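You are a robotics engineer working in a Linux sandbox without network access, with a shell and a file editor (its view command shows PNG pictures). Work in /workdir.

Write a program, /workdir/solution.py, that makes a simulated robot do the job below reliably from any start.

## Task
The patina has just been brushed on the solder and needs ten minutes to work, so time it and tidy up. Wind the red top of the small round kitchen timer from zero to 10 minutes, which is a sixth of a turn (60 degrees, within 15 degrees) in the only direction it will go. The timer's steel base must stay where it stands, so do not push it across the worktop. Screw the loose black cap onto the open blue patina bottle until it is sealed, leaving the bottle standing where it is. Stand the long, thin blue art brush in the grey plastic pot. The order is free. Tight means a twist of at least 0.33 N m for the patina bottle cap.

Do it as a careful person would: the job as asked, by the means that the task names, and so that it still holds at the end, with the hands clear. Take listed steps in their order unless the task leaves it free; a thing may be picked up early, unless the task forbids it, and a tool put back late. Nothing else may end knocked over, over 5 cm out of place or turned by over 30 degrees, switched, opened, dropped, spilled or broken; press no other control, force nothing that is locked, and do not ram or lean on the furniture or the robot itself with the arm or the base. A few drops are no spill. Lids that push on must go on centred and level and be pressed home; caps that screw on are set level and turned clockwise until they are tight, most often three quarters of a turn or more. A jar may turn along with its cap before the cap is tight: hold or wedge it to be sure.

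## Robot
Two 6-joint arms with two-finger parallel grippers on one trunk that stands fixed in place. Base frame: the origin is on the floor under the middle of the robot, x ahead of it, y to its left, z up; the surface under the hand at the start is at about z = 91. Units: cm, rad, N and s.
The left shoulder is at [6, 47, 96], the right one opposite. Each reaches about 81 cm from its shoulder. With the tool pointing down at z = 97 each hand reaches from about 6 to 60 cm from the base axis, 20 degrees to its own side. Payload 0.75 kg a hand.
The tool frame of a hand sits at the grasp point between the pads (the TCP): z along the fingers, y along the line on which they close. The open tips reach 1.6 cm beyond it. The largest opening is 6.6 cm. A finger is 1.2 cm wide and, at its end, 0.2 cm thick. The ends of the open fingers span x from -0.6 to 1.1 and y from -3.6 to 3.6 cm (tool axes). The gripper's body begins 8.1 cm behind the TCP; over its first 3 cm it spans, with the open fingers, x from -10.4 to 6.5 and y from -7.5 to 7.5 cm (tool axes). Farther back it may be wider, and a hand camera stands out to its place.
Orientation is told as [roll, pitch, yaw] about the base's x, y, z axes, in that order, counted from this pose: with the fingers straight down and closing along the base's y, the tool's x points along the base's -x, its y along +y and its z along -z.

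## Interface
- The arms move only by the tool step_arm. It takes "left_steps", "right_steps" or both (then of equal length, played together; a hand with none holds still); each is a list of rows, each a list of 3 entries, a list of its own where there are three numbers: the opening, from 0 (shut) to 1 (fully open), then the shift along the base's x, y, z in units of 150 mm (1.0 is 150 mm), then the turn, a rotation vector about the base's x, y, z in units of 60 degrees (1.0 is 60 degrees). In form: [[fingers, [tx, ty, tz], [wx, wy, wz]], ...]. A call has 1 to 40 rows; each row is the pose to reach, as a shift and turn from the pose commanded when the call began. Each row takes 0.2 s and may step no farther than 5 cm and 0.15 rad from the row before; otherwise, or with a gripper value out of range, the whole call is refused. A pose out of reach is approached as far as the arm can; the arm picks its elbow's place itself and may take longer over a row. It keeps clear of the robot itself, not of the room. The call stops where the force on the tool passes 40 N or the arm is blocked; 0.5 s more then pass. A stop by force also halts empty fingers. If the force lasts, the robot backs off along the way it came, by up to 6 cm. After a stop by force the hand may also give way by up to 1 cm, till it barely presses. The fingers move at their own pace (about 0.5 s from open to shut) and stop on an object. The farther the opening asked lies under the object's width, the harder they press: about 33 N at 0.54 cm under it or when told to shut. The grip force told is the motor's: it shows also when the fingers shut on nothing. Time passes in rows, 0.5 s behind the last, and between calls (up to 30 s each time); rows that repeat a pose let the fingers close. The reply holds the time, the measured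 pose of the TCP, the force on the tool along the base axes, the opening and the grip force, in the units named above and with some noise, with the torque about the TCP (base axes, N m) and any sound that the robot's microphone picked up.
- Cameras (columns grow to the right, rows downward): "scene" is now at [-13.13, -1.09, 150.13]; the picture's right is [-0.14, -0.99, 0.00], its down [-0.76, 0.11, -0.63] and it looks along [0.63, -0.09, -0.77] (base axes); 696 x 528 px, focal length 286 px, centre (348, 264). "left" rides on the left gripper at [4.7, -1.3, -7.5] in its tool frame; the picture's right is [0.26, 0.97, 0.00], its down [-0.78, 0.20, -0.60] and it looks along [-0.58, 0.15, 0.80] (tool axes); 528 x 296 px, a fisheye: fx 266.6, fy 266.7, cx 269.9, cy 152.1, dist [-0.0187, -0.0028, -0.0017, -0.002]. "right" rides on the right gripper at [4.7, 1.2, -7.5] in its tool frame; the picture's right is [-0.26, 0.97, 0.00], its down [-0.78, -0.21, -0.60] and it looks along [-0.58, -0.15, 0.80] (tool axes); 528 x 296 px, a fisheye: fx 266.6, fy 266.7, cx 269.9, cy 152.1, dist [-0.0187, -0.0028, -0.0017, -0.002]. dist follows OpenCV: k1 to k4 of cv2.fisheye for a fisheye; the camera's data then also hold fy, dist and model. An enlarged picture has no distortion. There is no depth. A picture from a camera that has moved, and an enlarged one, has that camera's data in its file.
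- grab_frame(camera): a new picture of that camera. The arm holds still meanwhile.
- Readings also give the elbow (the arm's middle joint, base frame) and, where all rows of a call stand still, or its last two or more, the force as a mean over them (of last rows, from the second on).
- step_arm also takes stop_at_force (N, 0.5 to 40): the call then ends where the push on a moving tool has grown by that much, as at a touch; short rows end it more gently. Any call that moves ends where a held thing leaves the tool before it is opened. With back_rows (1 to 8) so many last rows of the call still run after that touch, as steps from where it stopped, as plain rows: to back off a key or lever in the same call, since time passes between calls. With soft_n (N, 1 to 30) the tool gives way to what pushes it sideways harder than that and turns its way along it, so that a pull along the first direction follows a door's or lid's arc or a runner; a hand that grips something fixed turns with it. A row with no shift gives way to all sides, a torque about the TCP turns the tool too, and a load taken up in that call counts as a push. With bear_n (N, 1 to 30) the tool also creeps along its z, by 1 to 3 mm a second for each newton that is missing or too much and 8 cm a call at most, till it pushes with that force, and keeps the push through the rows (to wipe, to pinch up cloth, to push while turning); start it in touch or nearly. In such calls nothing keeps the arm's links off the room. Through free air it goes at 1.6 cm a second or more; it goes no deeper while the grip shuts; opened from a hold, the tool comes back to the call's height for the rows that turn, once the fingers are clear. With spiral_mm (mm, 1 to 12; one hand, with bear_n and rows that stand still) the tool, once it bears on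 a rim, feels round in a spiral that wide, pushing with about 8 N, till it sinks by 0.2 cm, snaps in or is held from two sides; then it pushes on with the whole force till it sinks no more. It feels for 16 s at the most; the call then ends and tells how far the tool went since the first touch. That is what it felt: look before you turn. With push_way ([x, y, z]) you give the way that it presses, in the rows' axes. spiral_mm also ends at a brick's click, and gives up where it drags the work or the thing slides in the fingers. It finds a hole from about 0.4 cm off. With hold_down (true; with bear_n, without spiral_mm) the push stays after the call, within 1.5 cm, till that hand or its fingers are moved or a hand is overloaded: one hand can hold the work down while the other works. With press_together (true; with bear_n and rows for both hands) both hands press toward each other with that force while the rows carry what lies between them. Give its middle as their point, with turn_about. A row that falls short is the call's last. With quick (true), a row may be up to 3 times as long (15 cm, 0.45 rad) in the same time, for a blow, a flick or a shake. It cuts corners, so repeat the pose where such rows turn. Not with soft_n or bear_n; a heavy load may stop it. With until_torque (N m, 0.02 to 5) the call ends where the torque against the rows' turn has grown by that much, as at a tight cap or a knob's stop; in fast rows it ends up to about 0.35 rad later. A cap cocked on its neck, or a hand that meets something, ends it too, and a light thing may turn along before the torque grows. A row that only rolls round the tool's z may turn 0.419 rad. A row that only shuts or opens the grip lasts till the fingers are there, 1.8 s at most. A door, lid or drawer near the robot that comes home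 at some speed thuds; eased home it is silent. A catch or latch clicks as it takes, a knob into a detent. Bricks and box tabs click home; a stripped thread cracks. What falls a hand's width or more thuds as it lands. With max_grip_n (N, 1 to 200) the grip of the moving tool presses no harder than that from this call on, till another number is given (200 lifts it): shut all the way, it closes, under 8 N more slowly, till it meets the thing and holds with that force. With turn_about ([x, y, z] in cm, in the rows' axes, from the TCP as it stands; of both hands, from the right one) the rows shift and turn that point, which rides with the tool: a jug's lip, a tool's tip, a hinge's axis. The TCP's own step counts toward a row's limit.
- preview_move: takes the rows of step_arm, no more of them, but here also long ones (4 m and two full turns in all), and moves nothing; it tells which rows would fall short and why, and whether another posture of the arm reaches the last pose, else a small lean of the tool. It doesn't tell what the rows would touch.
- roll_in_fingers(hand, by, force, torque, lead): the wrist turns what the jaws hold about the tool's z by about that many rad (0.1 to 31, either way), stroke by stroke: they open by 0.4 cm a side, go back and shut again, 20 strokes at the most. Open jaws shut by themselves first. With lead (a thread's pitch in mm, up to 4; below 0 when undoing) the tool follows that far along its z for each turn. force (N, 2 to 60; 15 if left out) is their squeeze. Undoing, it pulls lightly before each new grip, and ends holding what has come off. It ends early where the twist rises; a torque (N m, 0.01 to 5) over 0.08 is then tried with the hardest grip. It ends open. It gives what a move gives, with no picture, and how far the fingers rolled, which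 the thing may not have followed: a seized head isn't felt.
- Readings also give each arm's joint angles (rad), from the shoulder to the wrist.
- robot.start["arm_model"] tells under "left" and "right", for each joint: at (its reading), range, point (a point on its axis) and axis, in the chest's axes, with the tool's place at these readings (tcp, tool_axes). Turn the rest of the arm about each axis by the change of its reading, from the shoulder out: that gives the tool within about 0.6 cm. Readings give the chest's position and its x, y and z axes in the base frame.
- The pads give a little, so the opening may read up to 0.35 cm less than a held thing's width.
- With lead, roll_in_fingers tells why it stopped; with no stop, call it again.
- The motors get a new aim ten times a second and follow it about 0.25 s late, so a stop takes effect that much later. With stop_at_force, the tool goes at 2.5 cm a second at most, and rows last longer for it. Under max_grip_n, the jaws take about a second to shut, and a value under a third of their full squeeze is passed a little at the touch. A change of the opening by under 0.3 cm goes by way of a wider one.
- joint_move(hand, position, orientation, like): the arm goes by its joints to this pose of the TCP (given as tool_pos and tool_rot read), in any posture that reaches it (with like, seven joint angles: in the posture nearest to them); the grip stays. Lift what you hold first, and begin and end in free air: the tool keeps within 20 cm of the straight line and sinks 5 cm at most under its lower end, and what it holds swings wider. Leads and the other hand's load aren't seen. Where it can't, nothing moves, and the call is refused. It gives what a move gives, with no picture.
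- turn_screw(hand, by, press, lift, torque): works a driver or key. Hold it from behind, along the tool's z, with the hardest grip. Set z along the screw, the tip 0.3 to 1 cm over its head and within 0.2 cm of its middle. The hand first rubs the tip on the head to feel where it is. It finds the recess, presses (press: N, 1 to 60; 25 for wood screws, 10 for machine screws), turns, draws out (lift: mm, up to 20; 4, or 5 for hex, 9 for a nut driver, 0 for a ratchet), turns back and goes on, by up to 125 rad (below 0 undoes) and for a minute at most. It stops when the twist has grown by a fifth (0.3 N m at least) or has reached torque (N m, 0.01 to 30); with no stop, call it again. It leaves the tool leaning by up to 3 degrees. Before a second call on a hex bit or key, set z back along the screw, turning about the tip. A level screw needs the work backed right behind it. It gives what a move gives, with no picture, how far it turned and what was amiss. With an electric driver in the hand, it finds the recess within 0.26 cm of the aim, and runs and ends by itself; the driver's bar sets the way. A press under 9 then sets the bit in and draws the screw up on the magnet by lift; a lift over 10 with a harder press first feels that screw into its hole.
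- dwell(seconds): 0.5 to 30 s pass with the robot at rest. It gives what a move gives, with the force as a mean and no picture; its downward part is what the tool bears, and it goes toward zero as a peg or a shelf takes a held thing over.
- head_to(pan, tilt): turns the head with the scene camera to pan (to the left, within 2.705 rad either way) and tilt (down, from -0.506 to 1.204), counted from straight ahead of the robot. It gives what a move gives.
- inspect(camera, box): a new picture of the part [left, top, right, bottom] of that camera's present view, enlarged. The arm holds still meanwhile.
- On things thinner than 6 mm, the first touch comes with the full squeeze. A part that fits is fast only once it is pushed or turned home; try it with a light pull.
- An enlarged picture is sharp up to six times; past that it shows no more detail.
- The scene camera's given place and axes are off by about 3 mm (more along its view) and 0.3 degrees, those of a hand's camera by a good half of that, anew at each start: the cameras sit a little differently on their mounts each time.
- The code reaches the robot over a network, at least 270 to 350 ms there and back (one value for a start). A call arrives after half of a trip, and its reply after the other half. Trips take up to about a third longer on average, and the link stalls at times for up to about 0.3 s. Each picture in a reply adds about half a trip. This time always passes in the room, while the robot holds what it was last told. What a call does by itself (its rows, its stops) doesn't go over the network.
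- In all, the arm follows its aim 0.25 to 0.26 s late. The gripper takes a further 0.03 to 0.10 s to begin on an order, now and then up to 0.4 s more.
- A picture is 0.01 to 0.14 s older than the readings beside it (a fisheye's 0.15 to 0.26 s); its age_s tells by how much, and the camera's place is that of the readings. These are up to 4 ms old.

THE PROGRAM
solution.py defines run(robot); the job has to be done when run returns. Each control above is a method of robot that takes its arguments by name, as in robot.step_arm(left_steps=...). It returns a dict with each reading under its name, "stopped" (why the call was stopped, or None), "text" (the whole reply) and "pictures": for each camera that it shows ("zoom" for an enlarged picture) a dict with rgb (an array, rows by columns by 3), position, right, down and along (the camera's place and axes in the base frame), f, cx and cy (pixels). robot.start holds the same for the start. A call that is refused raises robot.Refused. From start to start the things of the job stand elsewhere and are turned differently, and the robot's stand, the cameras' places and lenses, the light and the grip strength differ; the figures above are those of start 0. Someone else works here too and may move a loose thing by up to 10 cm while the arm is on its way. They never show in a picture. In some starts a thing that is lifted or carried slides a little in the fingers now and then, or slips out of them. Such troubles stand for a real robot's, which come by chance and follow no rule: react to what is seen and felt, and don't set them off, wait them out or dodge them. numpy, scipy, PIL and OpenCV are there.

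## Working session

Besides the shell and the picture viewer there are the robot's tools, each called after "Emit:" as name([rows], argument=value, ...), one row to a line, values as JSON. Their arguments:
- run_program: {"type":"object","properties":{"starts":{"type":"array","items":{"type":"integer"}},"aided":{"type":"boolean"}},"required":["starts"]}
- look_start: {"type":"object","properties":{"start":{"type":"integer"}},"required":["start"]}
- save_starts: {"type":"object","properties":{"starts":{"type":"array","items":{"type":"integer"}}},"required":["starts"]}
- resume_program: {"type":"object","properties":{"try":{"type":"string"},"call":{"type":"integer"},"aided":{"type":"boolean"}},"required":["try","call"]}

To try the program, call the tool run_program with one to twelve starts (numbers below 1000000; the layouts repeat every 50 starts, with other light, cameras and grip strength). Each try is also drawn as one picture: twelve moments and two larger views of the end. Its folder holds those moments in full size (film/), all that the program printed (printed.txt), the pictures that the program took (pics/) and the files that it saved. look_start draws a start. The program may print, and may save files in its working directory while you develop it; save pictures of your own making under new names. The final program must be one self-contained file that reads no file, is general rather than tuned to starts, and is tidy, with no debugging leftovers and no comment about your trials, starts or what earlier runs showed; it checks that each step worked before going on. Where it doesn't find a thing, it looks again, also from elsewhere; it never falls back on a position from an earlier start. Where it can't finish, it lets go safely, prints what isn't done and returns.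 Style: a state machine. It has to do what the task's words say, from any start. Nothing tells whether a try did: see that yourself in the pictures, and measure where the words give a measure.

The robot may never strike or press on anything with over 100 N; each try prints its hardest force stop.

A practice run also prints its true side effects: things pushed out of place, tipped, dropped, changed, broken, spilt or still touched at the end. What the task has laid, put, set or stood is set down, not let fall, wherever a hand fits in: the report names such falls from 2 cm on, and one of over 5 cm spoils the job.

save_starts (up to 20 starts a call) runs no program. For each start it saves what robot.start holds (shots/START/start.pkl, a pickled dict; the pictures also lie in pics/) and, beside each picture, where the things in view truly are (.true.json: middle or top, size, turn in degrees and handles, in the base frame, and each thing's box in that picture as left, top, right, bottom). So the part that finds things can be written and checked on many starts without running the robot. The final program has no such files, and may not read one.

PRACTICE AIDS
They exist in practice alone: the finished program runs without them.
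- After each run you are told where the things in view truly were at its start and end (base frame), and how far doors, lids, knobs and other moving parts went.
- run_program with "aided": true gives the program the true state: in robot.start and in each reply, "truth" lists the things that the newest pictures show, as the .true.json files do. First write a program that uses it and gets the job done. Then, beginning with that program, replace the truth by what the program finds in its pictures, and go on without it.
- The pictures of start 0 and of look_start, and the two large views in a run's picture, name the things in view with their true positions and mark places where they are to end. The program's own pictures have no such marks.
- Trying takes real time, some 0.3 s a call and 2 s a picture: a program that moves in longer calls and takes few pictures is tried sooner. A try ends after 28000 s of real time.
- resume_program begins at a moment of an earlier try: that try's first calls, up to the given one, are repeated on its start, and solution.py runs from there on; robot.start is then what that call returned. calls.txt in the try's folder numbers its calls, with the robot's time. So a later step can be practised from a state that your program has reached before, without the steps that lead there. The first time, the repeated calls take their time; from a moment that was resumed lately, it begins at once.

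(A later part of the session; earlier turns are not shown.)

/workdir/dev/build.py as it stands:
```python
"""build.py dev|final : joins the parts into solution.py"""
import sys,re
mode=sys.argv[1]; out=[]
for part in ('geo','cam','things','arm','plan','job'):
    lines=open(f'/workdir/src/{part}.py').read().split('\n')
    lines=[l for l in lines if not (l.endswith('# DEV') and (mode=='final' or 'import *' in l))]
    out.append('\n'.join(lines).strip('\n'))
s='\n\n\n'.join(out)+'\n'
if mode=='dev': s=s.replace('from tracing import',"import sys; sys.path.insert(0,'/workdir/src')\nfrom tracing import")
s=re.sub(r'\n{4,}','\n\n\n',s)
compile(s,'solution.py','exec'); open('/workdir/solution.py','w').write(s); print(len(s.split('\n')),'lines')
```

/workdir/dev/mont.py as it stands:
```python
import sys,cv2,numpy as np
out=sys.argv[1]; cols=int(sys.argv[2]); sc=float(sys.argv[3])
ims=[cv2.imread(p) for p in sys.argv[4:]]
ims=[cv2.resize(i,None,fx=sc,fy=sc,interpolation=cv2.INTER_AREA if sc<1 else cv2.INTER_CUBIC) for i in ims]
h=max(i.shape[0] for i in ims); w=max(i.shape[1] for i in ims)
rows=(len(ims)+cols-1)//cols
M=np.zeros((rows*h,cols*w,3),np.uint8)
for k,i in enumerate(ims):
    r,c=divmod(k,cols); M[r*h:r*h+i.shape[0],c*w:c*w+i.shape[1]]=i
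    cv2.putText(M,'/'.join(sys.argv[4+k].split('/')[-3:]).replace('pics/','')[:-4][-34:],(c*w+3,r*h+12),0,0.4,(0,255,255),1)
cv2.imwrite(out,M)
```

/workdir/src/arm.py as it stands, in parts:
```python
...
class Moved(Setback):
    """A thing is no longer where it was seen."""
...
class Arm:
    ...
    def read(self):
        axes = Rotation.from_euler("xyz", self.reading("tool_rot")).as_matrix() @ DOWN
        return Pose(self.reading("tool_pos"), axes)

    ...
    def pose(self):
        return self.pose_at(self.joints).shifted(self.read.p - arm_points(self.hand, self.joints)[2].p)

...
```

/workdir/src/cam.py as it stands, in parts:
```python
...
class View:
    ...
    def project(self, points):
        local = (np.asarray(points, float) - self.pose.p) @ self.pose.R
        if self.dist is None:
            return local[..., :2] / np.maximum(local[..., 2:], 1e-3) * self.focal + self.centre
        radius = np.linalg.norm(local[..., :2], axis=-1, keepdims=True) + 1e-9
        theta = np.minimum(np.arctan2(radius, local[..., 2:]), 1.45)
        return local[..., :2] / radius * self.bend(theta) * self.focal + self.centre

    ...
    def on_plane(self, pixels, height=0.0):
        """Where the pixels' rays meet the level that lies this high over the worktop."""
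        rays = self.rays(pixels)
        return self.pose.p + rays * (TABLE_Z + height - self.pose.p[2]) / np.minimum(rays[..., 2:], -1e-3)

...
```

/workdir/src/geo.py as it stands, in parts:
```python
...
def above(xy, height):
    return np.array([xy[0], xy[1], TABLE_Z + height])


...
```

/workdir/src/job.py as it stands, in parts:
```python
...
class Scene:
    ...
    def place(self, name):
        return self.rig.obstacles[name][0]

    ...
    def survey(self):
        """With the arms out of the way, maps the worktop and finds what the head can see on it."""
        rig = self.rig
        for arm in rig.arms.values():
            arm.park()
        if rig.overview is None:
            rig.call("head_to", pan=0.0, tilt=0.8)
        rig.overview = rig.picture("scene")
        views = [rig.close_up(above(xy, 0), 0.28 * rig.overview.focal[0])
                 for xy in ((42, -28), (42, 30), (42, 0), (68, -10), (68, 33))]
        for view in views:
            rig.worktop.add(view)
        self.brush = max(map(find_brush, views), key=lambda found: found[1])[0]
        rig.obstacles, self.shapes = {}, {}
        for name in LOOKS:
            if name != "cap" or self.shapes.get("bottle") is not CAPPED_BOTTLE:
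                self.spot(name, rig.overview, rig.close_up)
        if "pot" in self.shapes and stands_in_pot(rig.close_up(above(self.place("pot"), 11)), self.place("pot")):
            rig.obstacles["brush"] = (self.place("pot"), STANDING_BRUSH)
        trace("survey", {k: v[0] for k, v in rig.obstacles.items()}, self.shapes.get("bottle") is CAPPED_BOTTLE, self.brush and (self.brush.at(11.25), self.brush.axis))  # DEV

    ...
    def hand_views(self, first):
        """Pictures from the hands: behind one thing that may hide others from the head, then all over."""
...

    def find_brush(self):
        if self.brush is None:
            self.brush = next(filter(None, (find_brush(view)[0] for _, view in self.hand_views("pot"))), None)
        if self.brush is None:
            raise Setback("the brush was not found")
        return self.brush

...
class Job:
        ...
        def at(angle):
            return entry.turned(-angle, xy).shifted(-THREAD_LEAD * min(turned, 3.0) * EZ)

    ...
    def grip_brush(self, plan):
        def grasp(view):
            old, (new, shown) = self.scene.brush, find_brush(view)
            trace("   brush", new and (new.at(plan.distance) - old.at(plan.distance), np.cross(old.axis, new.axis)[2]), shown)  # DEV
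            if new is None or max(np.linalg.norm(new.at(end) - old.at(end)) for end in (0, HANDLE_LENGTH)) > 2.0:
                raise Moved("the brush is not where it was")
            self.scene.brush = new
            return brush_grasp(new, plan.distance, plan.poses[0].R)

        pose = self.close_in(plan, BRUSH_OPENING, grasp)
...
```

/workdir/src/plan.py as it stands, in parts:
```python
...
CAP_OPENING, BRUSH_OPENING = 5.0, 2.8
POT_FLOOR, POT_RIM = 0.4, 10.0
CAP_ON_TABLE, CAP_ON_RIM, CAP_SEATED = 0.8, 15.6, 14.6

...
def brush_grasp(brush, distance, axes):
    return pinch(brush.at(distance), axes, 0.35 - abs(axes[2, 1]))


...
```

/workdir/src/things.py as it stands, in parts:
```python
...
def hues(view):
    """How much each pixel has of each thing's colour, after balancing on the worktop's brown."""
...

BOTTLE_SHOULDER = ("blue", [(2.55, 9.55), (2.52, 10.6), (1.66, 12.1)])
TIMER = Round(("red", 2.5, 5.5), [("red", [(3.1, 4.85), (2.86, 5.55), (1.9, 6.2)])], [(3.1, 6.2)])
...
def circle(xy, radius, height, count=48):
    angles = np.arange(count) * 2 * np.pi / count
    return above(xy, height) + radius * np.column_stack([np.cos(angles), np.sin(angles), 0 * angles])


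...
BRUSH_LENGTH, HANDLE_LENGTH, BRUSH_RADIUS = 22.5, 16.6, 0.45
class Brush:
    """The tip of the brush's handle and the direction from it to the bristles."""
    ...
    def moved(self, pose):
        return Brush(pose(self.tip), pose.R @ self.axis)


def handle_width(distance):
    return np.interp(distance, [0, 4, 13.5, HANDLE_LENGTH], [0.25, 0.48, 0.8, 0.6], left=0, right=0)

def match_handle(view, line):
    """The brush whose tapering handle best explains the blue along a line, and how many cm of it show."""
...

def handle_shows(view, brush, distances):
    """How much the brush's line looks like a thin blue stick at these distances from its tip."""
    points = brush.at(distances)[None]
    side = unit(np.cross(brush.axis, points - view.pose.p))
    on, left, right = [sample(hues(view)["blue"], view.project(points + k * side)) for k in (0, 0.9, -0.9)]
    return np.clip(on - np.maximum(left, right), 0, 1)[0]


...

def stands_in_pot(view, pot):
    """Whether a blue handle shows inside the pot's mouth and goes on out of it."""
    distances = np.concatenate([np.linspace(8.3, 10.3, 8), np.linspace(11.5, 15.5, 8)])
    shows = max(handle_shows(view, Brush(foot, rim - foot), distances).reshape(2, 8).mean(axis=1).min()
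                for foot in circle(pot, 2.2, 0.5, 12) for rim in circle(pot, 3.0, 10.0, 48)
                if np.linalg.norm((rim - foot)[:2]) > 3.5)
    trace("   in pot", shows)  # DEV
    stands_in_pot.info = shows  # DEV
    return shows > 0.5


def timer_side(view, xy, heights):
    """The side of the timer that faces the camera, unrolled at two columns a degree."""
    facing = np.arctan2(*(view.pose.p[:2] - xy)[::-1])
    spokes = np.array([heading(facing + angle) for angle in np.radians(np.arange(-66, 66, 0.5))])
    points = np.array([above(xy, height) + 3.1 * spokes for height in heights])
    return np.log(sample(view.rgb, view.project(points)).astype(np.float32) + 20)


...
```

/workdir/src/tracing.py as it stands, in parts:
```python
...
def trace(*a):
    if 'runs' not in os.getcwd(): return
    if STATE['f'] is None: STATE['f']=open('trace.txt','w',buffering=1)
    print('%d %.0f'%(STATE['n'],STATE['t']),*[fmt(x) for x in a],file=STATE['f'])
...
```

View /workdir/pics/m1.png

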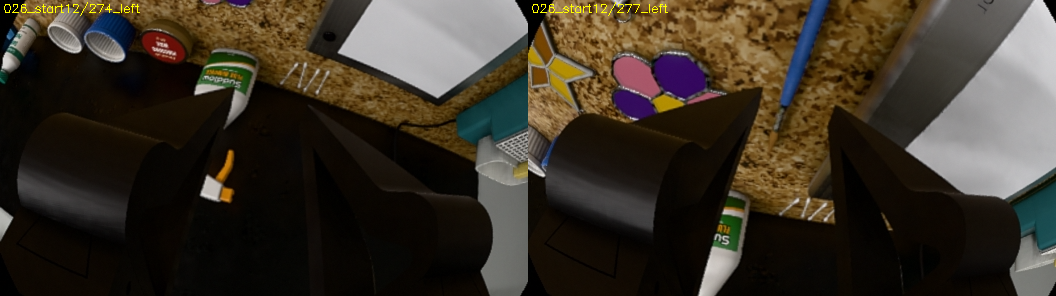

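```bash
cd /workdir && R=runs; cat dev/t_pot.py; python3 dev/mont.py pics/m1.png 2 0.8 $R/026_start26/pics/245_zoom.png $R/026_start26/pics/228_zoom.png
```

```text
from util import *
import re
for d in sorted(glob.glob('/workdir/runs/02[05]*')):
    xy=np.array(re.findall(r'pot:\[(\S+) (\S+)\]',open(d+'/trace.txt').read())[-1],float); out=[]
    for p in sorted(glob.glob(d+'/pics/*zoom.png')):
        j=json.load(open(p[:-4]+'.json')); v=above(xy,11)-j['position']
        if j['f']>1200 and abs(v@j['right']/(v@j['along'])*j['f']+j['cx']-348)<15 and abs(v@j['down']/(v@j['along'])*j['f']+j['cy']-264)<15: stands_in_pot(load(p),xy); out.append(round(float(stands_in_pot.info),2))
    print(d[-12:],out)
```

View /workdir/pics/m1.png

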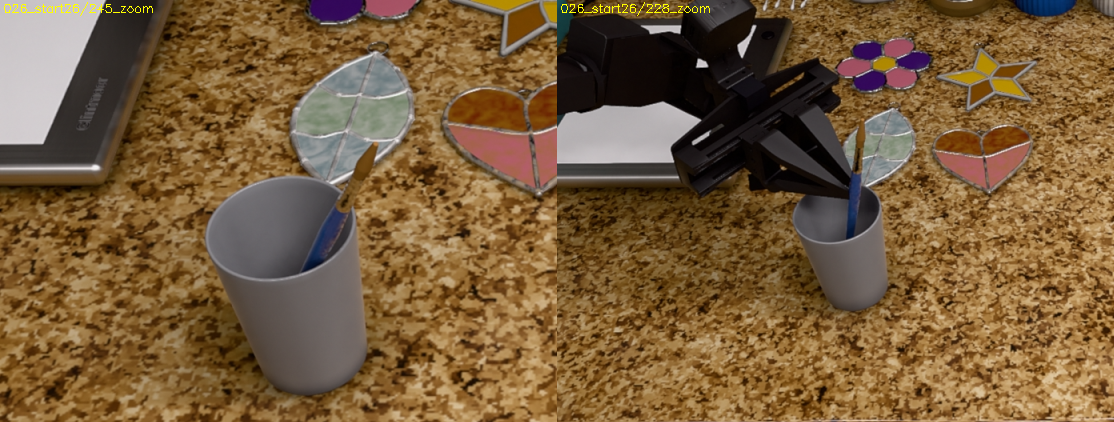

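```bash
cd /workdir && python3 - <<'E'
p='src/things.py'; s=open(p).read()
a=s.index('def stands_in_pot'); b=s.index('def timer_side')
s=s[:a]+'''def stands_in_pot(view, pot):
    """Whether a blue handle that leans on the rim shows against the pot's mouth and goes on above it."""
    distances, best = np.linspace(6.0, 15.5, 39), 0.0
    for foot, rim in product(circle(pot, 2.2, 0.5, 12), circle(pot, 3.0, POT_RIM, 48)):
        brush = Brush(foot, rim - foot)
        seen_at = view.on_plane(view.project(brush.at(distances)), POT_RIM)
        in_mouth = np.linalg.norm(seen_at[:, :2] - pot, axis=1) < 3.3
        if np.linalg.norm((rim - foot)[:2]) > 3.5 and in_mouth.sum() > 4:
            shows = handle_shows(view, brush, distances)
            best = max(best, min(shows[in_mouth].mean(), shows[distances > 11.5].mean()))
    trace("   in pot", best)  # DEV
    stands_in_pot.info = best  # DEV
    return best > 0.45


'''+s[b:]
a=s.index('def find_brush'); b=s.index('def handle_shows')
s=s[:a]+'''def find_brush(views, least, near=None):
    """The lying brush, if at least so many cm of its handle show in one of the views, anywhere or near a place."""
    found = [(None, least)]
    for view in views:
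        _, labels, stats, _ = cv2.connectedComponentsWithStats((hues(view)["blue"] > 0.5).astype(np.uint8))
        for label in np.flatnonzero(stats[1:, cv2.CC_STAT_AREA] > 60) + 1:
            points = view.on_plane(np.argwhere(labels == label)[:, ::-1], BRUSH_RADIUS)[:, :2]
            dx, dy, x, y = cv2.fitLine(points.astype(np.float32), cv2.DIST_HUBER, 0.6, 0.01, 0.001).ravel()
            if np.ptp(points @ (dx, dy)) > 4.0:
                brush, shown = match_handle(view, Brush(above((x, y), BRUSH_RADIUS), (dx, dy, 0)))
                if near is None or brush.gap(near) < 2.0:
                    found.append((brush, shown))
    find_brush.info = sorted(round(float(f[1]), 1) for f in found[1:] if f[1] > 0)  # DEV
    return max(found, key=lambda match: match[1])[0]


'''+s[b:]
s=s.replace('''        return Brush(pose(self.tip), pose.R @ self.axis)
''','''        return Brush(pose(self.tip), pose.R @ self.axis)

    def gap(self, other):
        return max(np.linalg.norm(self.at(end) - other.at(end)) for end in (0, HANDLE_LENGTH))
''')
s=s.replace('''BOTTLE_SHOULDER = (''','''POT_FLOOR, POT_RIM = 0.4, 10.0
BOTTLE_SHOULDER = (''')
open(p,'w').write(s)
p='src/plan.py'; s=open(p).read()
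s=s.replace('POT_FLOOR, POT_RIM = 0.4, 10.0\n','')
open(p,'w').write(s)
p='src/job.py'; s=open(p).read()
s=s.replace('self.brush = max(map(find_brush, views), key=lambda found: found[1])[0]','self.brush = find_brush(views, 5.5)')
s=s.replace('(find_brush(view)[0] for _, view in self.hand_views("pot"))','(find_brush([view], 9.0) for _, view in self.hand_views("pot"))')
s=s.replace('''            old, (new, shown) = self.scene.brush, find_brush(view)
            trace("   brush", new and (new.at(plan.distance) - old.at(plan.distance), np.cross(old.axis, new.axis)[2]), shown)  # DEV
            if new is None or max(np.linalg.norm(new.at(end) - old.at(end)) for end in (0, HANDLE_LENGTH)) > 2.0:
                raise Moved("the brush is not where it was")
            self.scene.brush = new
            return brush_grasp(new, plan.distance, plan.poses[0].R)
''','''            old = self.scene.brush  # DEV
            self.scene.brush = find_brush([view], 3.5, self.scene.brush)
            trace("   brush", self.scene.brush and (self.scene.brush.at(plan.distance) - old.at(plan.distance), np.cross(old.axis, self.scene.brush.axis)[2]), find_brush.info)  # DEV
            if self.scene.brush is None:
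                raise Moved("the brush is not where it was")
            return brush_grasp(self.scene.brush, plan.distance, plan.poses[0].R)
''')
s=s.replace('self.brush and (self.brush.at(11.25), self.brush.axis))  # DEV','self.brush and (self.brush.at(11.25), self.brush.axis), find_brush.info)  # DEV')
open(p,'w').write(s)
E
sed -i "s#02\[05\]\*#02[056]*#" dev/t_pot.py; python3 dev/t_pot.py; grep -E "MOVED" runs/026_start26/trace.txt | head -3; python3 dev/build.py dev
```

```text
s/020_start0 [0.0, 0.0, 0.0, 0.0, 1.0, 1.0]
/020_start13 [0.02, 0.02, 0.02, 0.02, 0.03, 0.03, 0.03, 0.98, 0.98]
s/020_start5 [0.02, 0.02, 0.03, 0.02, 0.03, 0.02, 0.92, 0.92]
s/020_start7 [0.01, 0.0, 0.0, 0.01, 0.0, 0.0, 0.01, 0.0, 0.0, 0.0, 0.0, 0.0]
/025_start13 [0.02, 0.03, 0.03, 0.99, 0.98]
/025_start22 [0.01, 0.01, 0.92, 0.91]
/025_start34 [0.03, 0.03, 0.03, 0.04, 0.03]
s/025_start5 [0.02, 0.02, 0.95, 0.96]
s/025_start7 [0.0, 0.0, 0.01, 0.99, 0.99]
/026_start12 [0.02, 0.02, 0.02, 0.02, 0.02, 0.02, 0.02, 0.02, 0.01, 0.02]
/026_start15 [0.01, 0.01, 0.99, 0.99]
/026_start26 [0.01, 0.01, 0.01, 0.01, 1.0, 1.0, 1.0, 1.0, 0.99, 1.0]
s/026_start3 [0.13, 0.11, 0.1, 0.13, 0.12, 0.84, 0.85]
/026_start34 [0.02, 0.04, 0.04, 0.97, 0.94, 0.94]
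s/026_start5 [0.03, 0.04, 0.02, 0.96, 0.95]
1795 lines
```

Emit:
run_program(starts=[3,12,34,8,17,20,23,30,35,2], aided=true)

```text
start 3: the program ran to its end; ended at 279 s after 196 calls; force stops 0; side effects: none; picture: runs/027_start3/film.png
truly, at the start (base frame, cm): timer dial middle [48.8, -4.5, 95.8], turned to 0.0 degrees (shut 0.0, open 355.0); patina bottle middle [31.5, -25.5, 98.4], turned 130.0 degrees; patina brush middle [68.0, 38.5, 91.5], turned -2.0 degrees; brush pot top [44.5, 37.9, 91.4], turned -54.0 degrees; kitchen timer middle [48.8, -4.5, 92.7], turned -68.0 degrees; patina bottle cap middle [42.0, -25.0, 91.8], turned -90.0 degrees; brush pot middle [44.5, 37.9, 96.0], turned -54.0 degrees; heart suncatcher middle [59.3, 17.0, 91.2], turned -82.0 degrees; supply unit drawer middle [51.4, 13.0, 78.8], slid to 0.0 (shut 0.0, open 47.5)
truly, at the end (base frame, cm): timer dial middle [48.7, -4.6, 95.8], turned to 61.8 degrees (shut 0.0, open 355.0); patina bottle middle [31.4, -25.3, 98.4], turned 122.0 degrees; patina brush middle [47.1, 36.4, 101.3], turned -27.0 degrees; brush pot top [44.5, 37.9, 91.4], turned -54.0 degrees; kitchen timer middle [48.7, -4.6, 92.7], turned -68.0 degrees; patina bottle cap middle [31.4, -25.3, 105.4], turned 0.0 degrees; brush pot middle [44.5, 37.9, 96.0], turned -54.0 degrees; grinder switch middle [55.9, 74.4, 95.7], turned to -7.0 degrees (shut -7.0, open 7.0)
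truly, parts that move: timer dial turns from 0 (shut) to 355 (open) degrees: 0 at the start, 0 to 63.9 on the way, 61.8 at the end; supply unit drawer slides from 0 (shut) to 475 (open) mm: 0 at the start, 0 to 0 on the way, 0 at the end; grinder switch turns from -7 (shut) to 7 (open) degrees: -7 at the start, -7 to -7 on the way, -7 at the end; towel unit drawer slides from 0 (shut) to 475 (open) mm: 0 at the start, 0 to 0 on the way, 0 at the end; spray trigger turns from 0 (shut) to 20 (open) degrees: -0 at the start, -0 to -0 on the way, -0 at the end; light box power button slides from 0 (shut) to 2 (open) mm: -0 at the start, -0 to -0 on the way, -0 at the end; top tool unit drawer slides from 0 (shut) to 475 (open) mm: 0 at the start, 0 to 0 on the way, 0 at the end; diamond bit turns from 0 (shut) to 360 (open) degrees: 0 at the start, 0 to 0 on the way, 0 at the end
The cap is tight at 0.56 N m

start 12: the program ran to its end; ended at 361 s after 259 calls; force stops 0; side effects: none; picture: runs/027_start12/film.png
truly, at the start (base frame, cm): timer dial middle [28.0, -12.9, 95.8], turned to 0.0 degrees (shut 0.0, open 355.0); patina bottle middle [27.9, -30.4, 98.4], turned -74.0 degrees; patina brush middle [63.0, 28.5, 91.5], turned -2.0 degrees; brush pot top [28.8, 24.8, 91.4], turned -63.0 degrees; kitchen timer middle [28.0, -12.9, 92.7], turned -128.0 degrees; patina bottle cap middle [37.0, -35.0, 91.8], turned -90.0 degrees; brush pot middle [28.8, 24.8, 96.0], turned -63.0 degrees; grinder switch middle [50.9, 64.4, 95.7], turned to -7.0 degrees (shut -7.0, open 7.0); blue glass with a burr middle [58.6, 71.5, 100.1], turned -80.0 degrees; top tool unit drawer middle [46.2, 53.0, 78.5], slid to 0.0 (shut 0.0, open 47.5); light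 box middle [64.5, 44.0, 92.1], turned 0.0 degrees; towel unit drawer middle [46.4, -37.0, 78.8], slid to 0.0 (shut 0.0, open 47.5)
truly, at the end (base frame, cm): timer dial middle [28.0, -12.9, 95.8], turned to 62.0 degrees (shut 0.0, open 355.0); patina bottle middle [28.8, -31.7, 98.4], turned -107.0 degrees; patina brush middle [30.7, 22.6, 101.3], turned -53.0 degrees; brush pot top [28.8, 24.8, 91.4], turned -63.0 degrees; kitchen timer middle [28.0, -12.9, 92.7], turned -128.0 degrees; patina bottle cap middle [28.8, -31.7, 105.4], turned -9.0 degrees; grinder switch middle [50.9, 64.4, 95.7], turned to -7.0 degrees (shut -7.0, open 7.0); brush pot middle [28.8, 24.8, 96.0], turned -63.0 degrees; blue glass with a burr middle [58.6, 71.5, 100.1], turned -80.0 degrees
truly, parts that move: timer dial turns from 0 (shut) to 355 (open) degrees: 0 at the start, 0 to 63.7 on the way, 62 at the end; grinder switch turns from -7 (shut) to 7 (open) degrees: -7 at the start, -7 to -7 on the way, -7 at the end; top tool unit drawer slides from 0 (shut) to 475 (open) mm: 0 at the start, 0 to 0 on the way, 0 at the end; towel unit drawer slides from 0 (shut) to 475 (open) mm: 0 at the start, 0 to 0 on the way, 0 at the end; supply unit drawer slides from 0 (shut) to 475 (open) mm: 0 at the start, 0 to 0 on the way, 0 at the end; light box power button slides from 0 (shut) to 2 (open) mm: -0 at the start, -0 to -0 on the way, -0 at the end; spray trigger turns from 0 (shut) to 20 (open) degrees: -0 at the start, -0 to -0 on the way, -0 at the end; diamond bit turns from 0 (shut) to 360 (open) degrees: 0 at the start, 0 to 0 on the way, 0 at the end
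The cap is tight at 0.64 N m

start 34: the program ran to its end; ended at 206 s after 132 calls; force stops 0; side effects: patina bottle was pushed out of place; picture: runs/027_start34/film.png
truly, at the start (base frame, cm): timer dial middle [56.7, -9.9, 95.8], turned to 0.0 degrees (shut 0.0, open 355.0); patina bottle middle [31.5, -38.6, 98.4], turned 54.0 degrees; patina brush middle [68.0, 23.5, 91.5], turned -2.0 degrees; brush pot top [38.1, 21.5, 91.4], turned 51.0 degrees; kitchen timer middle [56.7, -9.9, 92.7], turned -26.0 degrees; brush pot middle [38.1, 21.5, 96.0], turned 51.0 degrees; patina bottle cap middle [42.0, -40.0, 91.8], turned -90.0 degrees; grinder switch middle [55.9, 59.4, 95.7], turned to -7.0 degrees (shut -7.0, open 7.0); blue glass with a burr middle [63.6, 66.5, 100.1], turned -80.0 degrees; top tool unit drawer middle [51.2, 48.0, 78.5], slid to 0.0 (shut 0.0, open 47.5)
truly, at the end (base frame, cm): timer dial middle [56.7, -9.9, 95.8], turned to 0.0 degrees (shut 0.0, open 355.0); patina bottle middle [31.1, -26.4, 98.4], turned 14.0 degrees; patina brush middle [68.0, 23.5, 91.5], turned -2.0 degrees; brush pot top [38.1, 21.5, 91.4], turned 51.0 degrees; kitchen timer middle [56.7, -9.9, 92.7], turned -26.0 degrees; patina bottle cap middle [31.1, -26.4, 105.4], turned -45.0 degrees; grinder switch middle [55.9, 59.4, 95.7], turned to -7.0 degrees (shut -7.0, open 7.0); towel unit drawer middle [51.4, -42.0, 78.8], slid to 0.0 (shut 0.0, open 47.5); brush pot middle [38.1, 21.5, 96.0], turned 51.0 degrees; stained paper towel middle [68.5, -40.5, 91.1], its own corners [[54.3, -29.5, 91.0], [54.9, -52.2, 91.1], [82.7, -51.5, 91.2], [82.1, -28.8, 91.1]], 100% lying open
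truly, parts that move: timer dial turns from 0 (shut) to 355 (open) degrees: 0 at the start, 0 to 0 on the way, 0 at the end; grinder switch turns from -7 (shut) to 7 (open) degrees: -7 at the start, -7 to -7 on the way, -7 at the end; top tool unit drawer slides from 0 (shut) to 475 (open) mm: 0 at the start, 0 to 0 on the way, 0 at the end; towel unit drawer slides from 0 (shut) to 475 (open) mm: 0 at the start, 0 to 0 on the way, 0 at the end; supply unit drawer slides from 0 (shut) to 475 (open) mm: 0 at the start, 0 to 0 on the way, 0 at the end
The cap is tight at 0.55 N m
TIGHTEN_CAP: the right arm has no clear way
SURVEY: the right arm has no clear way
SURVEY: the right arm has no clear way
SURVEY: the right arm has no clear way
SURVEY: the right arm has no clear way
SURVEY: the right arm has no clear way
Not done: bottle
Not done: brush
Not done: timer

start 8: the program ran to its end; ended at 287 s after 206 calls; force stops 0; side effects: none; picture: runs/027_start8/film.png
truly, at the start (base frame, cm): timer dial middle [45.9, 1.1, 95.8], turned to 0.0 degrees (shut 0.0, open 355.0); patina bottle middle [30.5, -9.1, 98.4], turned -92.0 degrees; patina brush middle [63.0, 38.5, 91.5], turned -2.0 degrees; brush pot top [41.6, 13.0, 91.4], turned -138.0 degrees; kitchen timer middle [45.9, 1.1, 92.7], turned 152.0 degrees; brush pot middle [41.6, 13.0, 96.0], turned -138.0 degrees; patina bottle cap middle [37.0, -25.0, 91.8], turned -90.0 degrees; heart suncatcher middle [54.3, 17.0, 91.2], turned -82.0 degrees; leaf suncatcher middle [56.9, 28.4, 91.2], turned -96.0 degrees; supply unit drawer middle [46.4, 13.0, 78.8], slid to 0.0 (shut 0.0, open 47.5)
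truly, at the end (base frame, cm): timer dial middle [45.8, 1.1, 95.8], turned to 61.9 degrees (shut 0.0, open 355.0); patina bottle middle [30.2, -9.3, 98.4], turned -101.0 degrees; patina brush middle [44.1, 11.3, 101.3], turned -36.0 degrees; brush pot top [41.6, 13.0, 91.4], turned -138.0 degrees; kitchen timer middle [45.8, 1.1, 92.7], turned 155.0 degrees; grinder switch middle [50.9, 74.4, 95.7], turned to -7.0 degrees (shut -7.0, open 7.0)
truly, parts that move: timer dial turns from 0 (shut) to 355 (open) degrees: 0 at the start, 0 to 69.7 on the way, 61.9 at the end; supply unit drawer slides from 0 (shut) to 475 (open) mm: 0 at the start, 0 to 0 on the way, 0 at the end; towel unit drawer slides from 0 (shut) to 475 (open) mm: 0 at the start, 0 to 0 on the way, 0 at the end; grinder switch turns from -7 (shut) to 7 (open) degrees: -7 at the start, -7 to -7 on the way, -7 at the end; top tool unit drawer slides from 0 (shut) to 475 (open) mm: 0 at the start, 0 to 0 on the way, 0 at the end; spray trigger turns from 0 (shut) to 20 (open) degrees: -0 at the start, -0 to -0 on the way, -0 at the end; light box power button slides from 0 (shut) to 2 (open) mm: -0 at the start, -0 to -0 on the way, -0 at the end
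The cap is tight at 0.55 N m

start 17: the program ran to its end; ended at 347 s after 244 calls; force stops 0; side effects: none; picture: runs/027_start17/film.png
truly, at the start (base frame, cm): timer dial middle [26.8, -4.8, 95.8], turned to 0.0 degrees (shut 0.0, open 355.0); patina bottle middle [30.3, -22.2, 98.4], turned -133.0 degrees; patina brush middle [65.2, 40.5, 91.5], turned -180.0 degrees; brush pot top [34.4, 33.8, 91.4], turned 162.0 degrees; kitchen timer middle [26.8, -4.8, 92.7], turned -71.0 degrees; patina bottle cap middle [37.0, -25.0, 91.8], turned -90.0 degrees; brush pot middle [34.4, 33.8, 96.0], turned 162.0 degrees; heart suncatcher middle [54.3, 17.0, 91.2], turned -82.0 degrees; supply unit drawer middle [46.4, 13.0, 78.8], slid to 0.0 (shut 0.0, open 47.5); leaf suncatcher middle [56.9, 28.5, 91.2], turned -96.0 degrees
truly, at the end (base frame, cm): timer dial middle [26.9, -4.8, 95.8], turned to 61.1 degrees (shut 0.0, open 355.0); patina bottle middle [30.1, -22.0, 98.4], turned -160.0 degrees; patina brush middle [36.5, 31.7, 101.3], turned -44.0 degrees; brush pot top [34.4, 33.8, 91.4], turned 162.0 degrees; kitchen timer middle [26.9, -4.8, 92.7], turned -72.0 degrees; brush pot middle [34.4, 33.8, 96.0], turned 162.0 degrees; patina bottle cap middle [30.1, -22.0, 105.4], turned 88.0 degrees; grinder switch middle [50.9, 74.4, 95.7], turned to -7.0 degrees (shut -7.0, open 7.0)
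truly, parts that move: timer dial turns from 0 (shut) to 355 (open) degrees: 0 at the start, 0 to 63 on the way, 61.1 at the end; supply unit drawer slides from 0 (shut) to 475 (open) mm: 0 at the start, 0 to 0 on the way, 0 at the end; grinder switch turns from -7 (shut) to 7 (open) degrees: -7 at the start, -7 to -7 on the way, -7 at the end; towel unit drawer slides from 0 (shut) to 475 (open) mm: 0 at the start, 0 to 0 on the way, 0 at the end; light box power button slides from 0 (shut) to 2 (open) mm: -0 at the start, -0 to -0 on the way, -0 at the end; spray trigger turns from 0 (shut) to 20 (open) degrees: -0 at the start, -0 to -0 on the way, -0 at the end; top tool unit drawer slides from 0 (shut) to 475 (open) mm: 0 at the start, 0 to 0 on the way, 0 at the end
The cap is tight at 0.56 N m
PICK_BRUSH: the fingers closed to 0.0 cm, not on the brush

start 20: the program ran to its end; ended at 102 s after 71 calls; force stops 0; side effects: none; picture: runs/027_start20/film.png
truly, at the start (base frame, cm): timer dial middle [47.5, -4.9, 95.8], turned to 0.0 degrees (shut 0.0, open 355.0); patina bottle middle [41.8, -26.4, 98.4], turned -53.0 degrees; patina brush middle [63.0, 28.5, 91.5], turned -2.0 degrees; brush pot top [27.1, 7.7, 91.4], turned 16.0 degrees; kitchen timer middle [47.5, -4.9, 92.7], turned -61.0 degrees; patina bottle cap middle [37.0, -35.0, 91.8], turned -90.0 degrees; grinder switch middle [50.9, 64.4, 95.7], turned to -7.0 degrees (shut -7.0, open 7.0); brush pot middle [27.1, 7.7, 96.0], turned 16.0 degrees; blue glass with a burr middle [58.6, 71.5, 100.1], turned -80.0 degrees; top tool unit drawer middle [46.2, 53.0, 78.5], slid to 0.0 (shut 0.0, open 47.5); light box middle [64.5, 44.0, 92.1], turned 0.0 degrees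; towel unit drawer middle [46.4, -37.0, 78.8], slid to 0.0 (shut 0.0, open 47.5)
truly, at the end (base frame, cm): timer dial middle [47.5, -4.9, 95.8], turned to 0.0 degrees (shut 0.0, open 355.0); patina bottle middle [41.6, -26.6, 98.4], turned -61.0 degrees; patina brush middle [63.0, 28.5, 91.5], turned -2.0 degrees; brush pot top [27.1, 7.7, 91.4], turned 16.0 degrees; kitchen timer middle [47.5, -4.9, 92.7], turned -61.0 degrees; patina bottle cap middle [41.6, -26.6, 105.5], turned 146.0 degrees; stained paper towel middle [63.5, -35.5, 91.1], its own corners [[49.3, -24.5, 91.0], [49.9, -47.2, 91.1], [77.7, -46.5, 91.2], [77.1, -23.8, 91.1]], 100% lying open; towel unit drawer middle [46.4, -37.0, 78.8], slid to 0.0 (shut 0.0, open 47.5); grinder switch middle [50.9, 64.4, 95.7], turned to -7.0 degrees (shut -7.0, open 7.0); brush pot middle [27.1, 7.7, 96.0], turned 16.0 degrees; heart suncatcher middle [54.3, 7.0, 91.2], turned -82.0 degrees; blue glass with a burr middle [58.6, 71.5, 100.1], turned -80.0 degrees; supply unit drawer middle [46.4, 3.0, 78.8], slid to 0.0 (shut 0.0, open 47.5)
truly, parts that move: timer dial turns from 0 (shut) to 355 (open) degrees: 0 at the start, 0 to 0 on the way, 0 at the end; grinder switch turns from -7 (shut) to 7 (open) degrees: -7 at the start, -7 to -7 on the way, -7 at the end; top tool unit drawer slides from 0 (shut) to 475 (open) mm: 0 at the start, 0 to 0 on the way, 0 at the end; towel unit drawer slides from 0 (shut) to 475 (open) mm: 0 at the start, 0 to 0 on the way, 0 at the end; supply unit drawer slides from 0 (shut) to 475 (open) mm: 0 at the start, 0 to 0 on the way, 0 at the end
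SEAT_CAP: the right arm has no clear way
SURVEY: the right arm has no clear way
SURVEY: the right arm has no clear way
SURVEY: the right arm has no clear way
SURVEY: the right arm has no clear way
SURVEY: the right arm has no clear way
Not done: cap
Not done: brush
Not done: timer

start 23: the program ran to its end; ended at 319 s after 226 calls; force stops 0; side effects: none; picture: runs/027_start23/film.png
truly, at the start (base frame, cm): timer dial middle [51.5, 8.2, 95.8], turned to 0.0 degrees (shut 0.0, open 355.0); patina bottle middle [40.4, -13.4, 98.4], turned -13.0 degrees; patina brush middle [54.4, 45.3, 91.5], turned 1.0 degrees; brush pot top [34.6, 20.8, 91.4], turned -13.0 degrees; kitchen timer middle [51.5, 8.2, 92.7], turned -64.0 degrees; brush pot middle [34.6, 20.8, 96.0], turned -13.0 degrees; patina bottle cap middle [37.0, -20.0, 91.8], turned -90.0 degrees; heart suncatcher middle [54.3, 22.0, 91.2], turned -82.0 degrees; supply unit drawer middle [46.4, 18.0, 78.8], slid to 0.0 (shut 0.0, open 47.5); towel unit drawer middle [46.4, -22.0, 78.8], slid to 0.0 (shut 0.0, open 47.5); leaf suncatcher middle [56.9, 33.5, 91.2], turned -96.0 degrees
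truly, at the end (base frame, cm): timer dial middle [51.6, 8.4, 95.8], turned to 59.5 degrees (shut 0.0, open 355.0); patina bottle middle [40.0, -13.1, 98.4], turned -36.0 degrees; patina brush middle [37.5, 20.2, 101.3], turned -17.0 degrees; brush pot top [34.6, 20.8, 91.4], turned -13.0 degrees; kitchen timer middle [51.6, 8.4, 92.7], turned -63.0 degrees; brush pot middle [34.6, 20.8, 96.0], turned -13.0 degrees; grinder switch middle [50.9, 79.4, 95.7], turned to -7.0 degrees (shut -7.0, open 7.0)
truly, parts that move: timer dial turns from 0 (shut) to 355 (open) degrees: 0 at the start, 0 to 67.3 on the way, 59.5 at the end; supply unit drawer slides from 0 (shut) to 475 (open) mm: 0 at the start, 0 to 0 on the way, 0 at the end; towel unit drawer slides from 0 (shut) to 475 (open) mm: 0 at the start, 0 to 0 on the way, 0 at the end; grinder switch turns from -7 (shut) to 7 (open) degrees: -7 at the start, -7 to -7 on the way, -7 at the end; mixer tap spout turns from 0 (shut) to 60 (open) degrees: 0 at the start, 0 to 0 on the way, 0 at the end; spray trigger turns from 0 (shut) to 20 (open) degrees: -0 at the start, -0 to -0 on the way, -0 at the end; top tool unit drawer slides from 0 (shut) to 475 (open) mm: 0 at the start, 0 to 0 on the way, 0 at the end; light box power button slides from 0 (shut) to 2 (open) mm: -0 at the start, -0 to -0 on the way, -0 at the end
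The cap is tight at 0.70 N m

start 30: the program ran to its end; ended at 469 s after 326 calls; force stops 0; side effects: none; picture: runs/027_start30/film.png
truly, at the start (base frame, cm): timer dial middle [41.5, 10.9, 95.8], turned to 0.0 degrees (shut 0.0, open 355.0); patina bottle middle [43.7, -24.6, 98.4], turned 31.0 degrees; patina brush middle [63.0, 38.5, 91.5], turned -2.0 degrees; brush pot top [30.0, 26.9, 91.4], turned 77.0 degrees; kitchen timer middle [41.5, 10.9, 92.7], turned -27.0 degrees; brush pot middle [30.0, 26.9, 96.0], turned 77.0 degrees; patina bottle cap middle [37.0, -25.0, 91.8], turned -90.0 degrees; heart suncatcher middle [54.3, 17.0, 91.2], turned -82.0 degrees; supply unit drawer middle [46.4, 13.0, 78.8], slid to 0.0 (shut 0.0, open 47.5); leaf suncatcher middle [56.9, 28.4, 91.2], turned -96.0 degrees
truly, at the end (base frame, cm): timer dial middle [41.5, 10.9, 95.8], turned to 57.6 degrees (shut 0.0, open 355.0); patina bottle middle [43.3, -24.5, 98.4], turned 20.0 degrees; patina brush middle [31.9, 24.6, 101.3], turned -50.0 degrees; brush pot top [30.0, 26.9, 91.4], turned 77.0 degrees; kitchen timer middle [41.5, 10.9, 92.7], turned -28.0 degrees; brush pot middle [30.0, 26.9, 96.0], turned 77.0 degrees; patina bottle cap middle [43.3, -24.5, 105.4], turned -18.0 degrees; grinder switch middle [50.9, 74.4, 95.7], turned to -7.0 degrees (shut -7.0, open 7.0)
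truly, parts that move: timer dial turns from 0 (shut) to 355 (open) degrees: 0 at the start, 0 to 65.6 on the way, 57.6 at the end; supply unit drawer slides from 0 (shut) to 475 (open) mm: 0 at the start, 0 to 0 on the way, 0 at the end; towel unit drawer slides from 0 (shut) to 475 (open) mm: 0 at the start, 0 to 0 on the way, 0 at the end; grinder switch turns from -7 (shut) to 7 (open) degrees: -7 at the start, -7 to -7 on the way, -7 at the end; light box power button slides from 0 (shut) to 2 (open) mm: -0 at the start, -0 to -0 on the way, -0 at the end; spray trigger turns from 0 (shut) to 20 (open) degrees: -0 at the start, -0 to -0 on the way, -0 at the end; top tool unit drawer slides from 0 (shut) to 475 (open) mm: 0 at the start, 0 to 0 on the way, 0 at the end; diamond bit turns from 0 (shut) to 360 (open) degrees: 0 at the start, 0 to 0 on the way, 0 at the end
The cap is tight at 0.59 N m
RETURN_BOTTLE: the bottle does not come up with its cap

start 35: the program ran to its end; ended at 110 s after 75 calls; force stops 0; side effects: none; picture: runs/027_start35/film.png
truly, at the start (base frame, cm): timer dial middle [40.4, -7.2, 95.8], turned to 0.0 degrees (shut 0.0, open 355.0); patina bottle middle [45.1, -24.4, 98.4], turned 45.0 degrees; patina brush middle [63.0, 33.5, 91.5], turned -2.0 degrees; brush pot top [33.6, 24.8, 91.4], turned -127.0 degrees; kitchen timer middle [40.4, -7.2, 92.7], turned -38.0 degrees; brush pot middle [33.6, 24.8, 96.0], turned -127.0 degrees; patina bottle cap middle [37.0, -30.0, 91.8], turned -90.0 degrees; heart suncatcher middle [54.3, 12.0, 91.2], turned -82.0 degrees; leaf suncatcher middle [56.9, 23.4, 91.2], turned -96.0 degrees; supply unit drawer middle [46.4, 8.0, 78.8], slid to 0.0 (shut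 0.0, open 47.5)
truly, at the end (base frame, cm): timer dial middle [40.4, -7.2, 95.8], turned to 0.0 degrees (shut 0.0, open 355.0); patina bottle middle [45.0, -24.5, 98.4], turned 36.0 degrees; patina brush middle [63.0, 33.5, 91.5], turned -2.0 degrees; brush pot top [33.6, 24.8, 91.4], turned -127.0 degrees; kitchen timer middle [40.4, -7.2, 92.7], turned -38.0 degrees; patina bottle cap middle [45.0, -24.5, 105.5], turned -21.0 degrees; stained paper towel middle [63.5, -30.5, 91.1], its own corners [[49.3, -19.5, 91.0], [49.9, -42.2, 91.1], [77.7, -41.5, 91.2], [77.1, -18.8, 91.1]], 100% lying open; towel unit drawer middle [46.4, -32.0, 78.8], slid to 0.0 (shut 0.0, open 47.5); grinder switch middle [50.9, 69.4, 95.7], turned to -7.0 degrees (shut -7.0, open 7.0); brush pot middle [33.6, 24.8, 96.0], turned -127.0 degrees; heart suncatcher middle [54.3, 12.0, 91.2], turned -82.0 degrees; polish bottle cap middle [88.0, -22.0, 105.3], turned -85.0 degrees; blue glass with a burr middle [58.6, 76.5, 100.1], turned -80.0 degrees
truly, parts that move: timer dial turns from 0 (shut) to 355 (open) degrees: 0 at the start, 0 to 0 on the way, 0 at the end; supply unit drawer slides from 0 (shut) to 475 (open) mm: 0 at the start, 0 to 0 on the way, 0 at the end; towel unit drawer slides from 0 (shut) to 475 (open) mm: 0 at the start, 0 to 0 on the way, 0 at the end; grinder switch turns from -7 (shut) to 7 (open) degrees: -7 at the start, -7 to -7 on the way, -7 at the end
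SEAT_CAP: the right arm has no clear way
SURVEY: the right arm has no clear way
SURVEY: the right arm has no clear way
SURVEY: the right arm has no clear way
SURVEY: the right arm has no clear way
SURVEY: the right arm has no clear way
Not done: cap
Not done: brush
Not done: timer

start 2: the program ran to its end; ended at 333 s after 221 calls; force stops 0; side effects: none; picture: runs/027_start2/film.png
truly, at the start (base frame, cm): timer dial middle [44.8, 5.1, 95.8], turned to 0.0 degrees (shut 0.0, open 355.0); patina bottle middle [42.0, -7.5, 98.4], turned 2.0 degrees; patina brush middle [63.0, 38.5, 91.5], turned -2.0 degrees; brush pot top [37.8, 21.3, 91.4], turned -36.0 degrees; kitchen timer middle [44.8, 5.1, 92.7], turned -176.0 degrees; brush pot middle [37.8, 21.3, 96.0], turned -36.0 degrees; patina bottle cap middle [37.0, -25.0, 91.8], turned -90.0 degrees; heart suncatcher middle [54.3, 17.0, 91.2], turned -82.0 degrees; supply unit drawer middle [46.4, 13.0, 78.8], slid to 0.0 (shut 0.0, open 47.5); leaf suncatcher middle [56.9, 28.4, 91.2], turned -96.0 degrees
truly, at the end (base frame, cm): timer dial middle [44.8, 5.4, 95.8], turned to 56.2 degrees (shut 0.0, open 355.0); patina bottle middle [41.6, -7.6, 98.4], turned -7.0 degrees; patina brush middle [39.5, 18.8, 101.3], turned -56.0 degrees; brush pot top [37.8, 21.3, 91.4], turned -36.0 degrees; kitchen timer middle [44.8, 5.4, 92.7], turned -179.0 degrees; grinder switch middle [50.9, 74.4, 95.7], turned to -7.0 degrees (shut -7.0, open 7.0); brush pot middle [37.8, 21.3, 96.0], turned -36.0 degrees
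truly, parts that move: timer dial turns from 0 (shut) to 355 (open) degrees: 0 at the start, 0 to 64.2 on the way, 56.2 at the end; supply unit drawer slides from 0 (shut) to 475 (open) mm: 0 at the start, 0 to 0 on the way, 0 at the end; towel unit drawer slides from 0 (shut) to 475 (open) mm: 0 at the start, 0 to 0 on the way, 0 at the end; grinder switch turns from -7 (shut) to 7 (open) degrees: -7 at the start, -7 to -7 on the way, -7 at the end; spray trigger turns from 0 (shut) to 20 (open) degrees: -0 at the start, -0 to -0 on the way, -0 at the end; top tool unit drawer slides from 0 (shut) to 475 (open) mm: 0 at the start, 0 to 0 on the way, 0 at the end; light box power button slides from 0 (shut) to 2 (open) mm: -0 at the start, -0 to -0 on the way, -0 at the end; diamond bit turns from 0 (shut) to 360 (open) degrees: 0 at the start, 0 to 0 on the way, 0 at the end
The cap is tight at 0.61 N m
```

```bash
cd /workdir && for r in runs/027*; do echo $r; grep -E "lowered|lifted" $r/trace.txt | cut -c1-150; grep -E " screw |STATE (HOLD|TIGHT)" $r/trace.txt | awk '/STATE/{if(l)print l; l=""; f=1; next}{l=$0; if(f)print; f=0}END{print l}' | sed -E 's/twist ([^ ]+) [^(]*/\1 /' | cut -c1-140; done
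```

```text
runs/027_start12
55 65 lowered [0.09 0.01 14.81] [6.8 5.6 5.9] (rel 0 [0 0 14.9] b [27.9 -30.4 98.4 -74 0])
83 113 lifted [0.15 0.08] [-0 0] (rel 106 [0 0 14.5] b [27.9 -30.4 99.5 -110 0])
169 241 lifted [0.11 0.17] [0 0.01] (rel 262 [0.1 0 14.3] b [30 -24.8 99.6 -111 1])
66 86 screw 2.50 2.50 0.08 (rel 106 [0.1 0 14.5] b [27.8 -30.3 98.4 -110 0])
120 167 screw 0.25 0.25 0.07 (rel 119 [0 0 14.5] b [30.1 -24.8 98.4 -110 0])
137 200 screw 0.62 2.82 0.64 (rel 262 [0 0 14.4] b [30 -24.8 98.4 -111 0])
runs/027_start17
53 66 lowered [-0.06 -0.04 14.73] [1.4 0.2 -0.9] (rel 0 [0 -0.1 14.7] b [30.2 -22.2 98.4 -133 1])
64 87 screw 2.50 2.50 0.07 (rel 116 [0 0 14.5] b [30.2 -22.1 98.4 -160 0])
98 137 screw 0.25 0.25 0.07 (rel 130 [0.1 0.1 14.5] b [30.3 -22 98.4 -160 1])
122 183 screw -1.52 2.65 0.56 (rel 261 [0.2 0 14.4] b [30.2 -22 98.4 -160 1])
runs/027_start2
50 69 lowered [-0.08 -0.09 15.53] [3.6 5 9.3] (rel 0 [-0.2 -0.2 15.6] b [42 -7.5 98.4 2 0])
53 73 lifted [-0.01 0.05] [-1.26 -0.83] (rel 0 [-0.1 -0.1 16.5] b [42 -7.5 98.4 2 0])
62 88 lowered [0.07 0.06 14.62] [16.6 14.7 13.3] (rel 0 [0.1 0.1 14.7] b [41.9 -7.6 98.4 2 1])
77 120 screw 0.90 2.50 0.11 (rel 134 [0 -0.1 14.5] b [41.8 -7.6 98.4 -7 0])
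111 170 screw 0.25 0.25 0.08 (rel 148 [0 0 14.5] b [41.6 -7.6 98.4 -7 0])
126 200 screw 0.42 2.32 0.61 (rel 264 [0 0 14.4] b [41.5 -7.6 98.4 -7 0])
runs/027_start20
47 61 lowered [-0.13 -0.1 15.41] [-1.5 -0.8 6.7] (rel 0 [-0.2 -0.2 15.6] b [41.8 -26.4 98.4 -53 0])
50 65 lifted [-0.01 0] [-0.3 -0.22] (rel 0 [-0.2 -0.1 16.7] b [41.8 -26.4 98.4 -53 0])
57 75 lowered [0.06 -0.03 14.76] [4.8 3.6 4.2] (rel 1 [0.1 0 14.7] b [41.8 -26.4 98.4 -53 0])
68 97 screw 2.50 2.50 0.07 (rel 136 [0 0 14.5] b [41.6 -26.6 98.4 -61 0])
runs/027_start23
51 67 lowered [-0.09 -0.14 14.73] [-5.2 -5.8 -4.5] (rel 354 [0 0 14.7] b [40.3 -13.6 98.4 -19 0])
68 99 screw 1.70 2.50 0.06 (rel 124 [0.1 0 14.5] b [40.1 -13.2 98.4 -32 1])
107 152 screw 0.25 0.25 0.06 (rel 137 [0.1 0 14.5] b [40.1 -13.3 98.4 -33 1])
126 188 screw 0.01 2.51 0.70 (rel 259 [0 0 14.4] b [40 -13.2 98.4 -36 0])
runs/027_start3
49 61 lowered [0.03 -0 14.71] [-1.3 1.4 -2.8] (rel 0 [0 0 14.7] b [31.4 -25.5 98.4 130 0])
60 82 screw 2.50 2.50 0.05 (rel 136 [0 0 14.5] b [31.4 -25.6 98.4 123 0])
92 131 screw 0.25 0.25 0.07 (rel 150 [0.1 0.1 14.5] b [31.5 -25.5 98.4 124 0])
103 150 screw 2.28 2.28 0.56 (rel 260 [0 0 14.4] b [31.5 -25.4 98.4 122 0])
runs/027_start30
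51 69 lowered [-0.02 -0.14 15.51] [-7.1 -3.6 -0.3] (rel 0 [-0.2 -0.1 15.6] b [43.7 -24.7 98.4 31 0])
54 73 lifted [-0.15 -0.09] [0.22 -0.69] (rel 0 [-0.2 -0.1 16.8] b [43.7 -24.7 98.4 31 0])
64 90 lowered [-0.11 -0.03 15.59] [-7.5 -2.6 2.1] (rel 0 [-0.1 0.1 15.6] b [43.6 -24.9 98.4 31 1])
67 94 lifted [-0.15 0.01] [-0.77 0.14] (rel 0 [-0.1 -0.1 16.5] b [43.7 -24.8 98.4 31 0])
77 111 lowered [0.03 -0.08 15.51] [-1.1 -1.8 5.3] (rel 0 [-0.2 0 15.6] b [43.7 -24.9 98.4 31 0])
80 115 lifted [-0.21 -0.1] [0.35 -0.76] (rel 0 [-0.1 0 16.7] b [43.7 -24.9 98.4 31 0])
88 127 lowered [0.04 0.09 14.75] [7.8 6.3 4] (rel 0 [0 0 14.8] b [43.6 -24.9 98.4 31 0])
125 190 lifted [0.13 0] [0.01 0.01] (rel 130 [0.1 0 14.5] b [43.4 -24.6 99.3 20 1])
206 309 lifted [-0.01 0] [-0.01 -0.02] (rel 260 [0.1 0 14.4] b [40.7 -23 99.2 20 1])
234 345 lifted [0.15 0.08] [-0.01 0.02] (rel 260 [0 0 14.4] b [40.9 -23 99.3 20 0])
106 161 screw 2.00 2.50 0.07 (rel 130 [0.1 0 14.5] b [43.5 -24.5 98.4 20 1])
165 251 screw 0.25 0.25 0.06 (rel 144 [0 0 14.5] b [40.7 -23 98.4 20 0])
174 267 screw 2.32 2.32 0.59 (rel 261 [0 0 14.4] b [40.9 -22.9 98.4 20 0])
runs/027_start34
45 57 lowered [0.01 -0.03 14.74] [-0.4 1 -2.4] (rel 1 [-0.1 0 14.9] b [31.5 -38.6 98.4 54 0])
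73 105 lifted [0.11 -0.02] [0 0] (rel 108 [0 0 14.5] b [31.4 -38.6 99.6 19 0])
56 79 screw 2.50 2.50 0.06 (rel 108 [0 0 14.5] b [31.4 -38.6 98.4 19 0])
107 164 screw 0.25 0.25 0.08 (rel 122 [0 0 14.5] b [31.1 -26.5 98.4 19 0])
120 187 screw 2.78 2.78 0.55 (rel 260 [0.1 0 14.4] b [31.1 -26.4 98.4 14 0])
runs/027_start35
50 66 lowered [0.01 0.04 15.31] [1.4 0.3 8] (rel 0 [-0.2 -0.1 15.6] b [45.1 -24.4 98.4 45 0])
53 70 lifted [0.01 0.01] [0.02 0.09] (rel 0 [-0.3 -0.1 16.5] b [45.1 -24.4 98.4 45 0])
61 83 lowered [0.04 0.03 14.66] [-0.8 0.4 0.6] (rel 4 [0 -0.1 14.7] b [45.1 -24.4 98.4 49 0])
72 104 screw 2.50 2.50 0.03 (rel 134 [0 0 14.5] b [45 -24.5 98.4 36 0])
runs/027_start8
49 64 lowered [0.01 -0.08 14.63] [-7.3 -11.9 -9.5] (rel 359 [0 0 14.7] b [30.4 -9.2 98.4 -93 0])
60 84 screw 2.50 2.50 0.05 (rel 135 [0 0 14.5] b [30.4 -9.3 98.4 -101 0])
99 140 screw 0.25 0.25 -0.03 (rel 149 [0 -0.1 14.5] b [30.3 -9.3 98.4 -101 0])
108 156 screw 2.14 2.14 0.55 (rel 254 [0 0 14.4] b [30.2 -9.4 98.4 -102 1])
```

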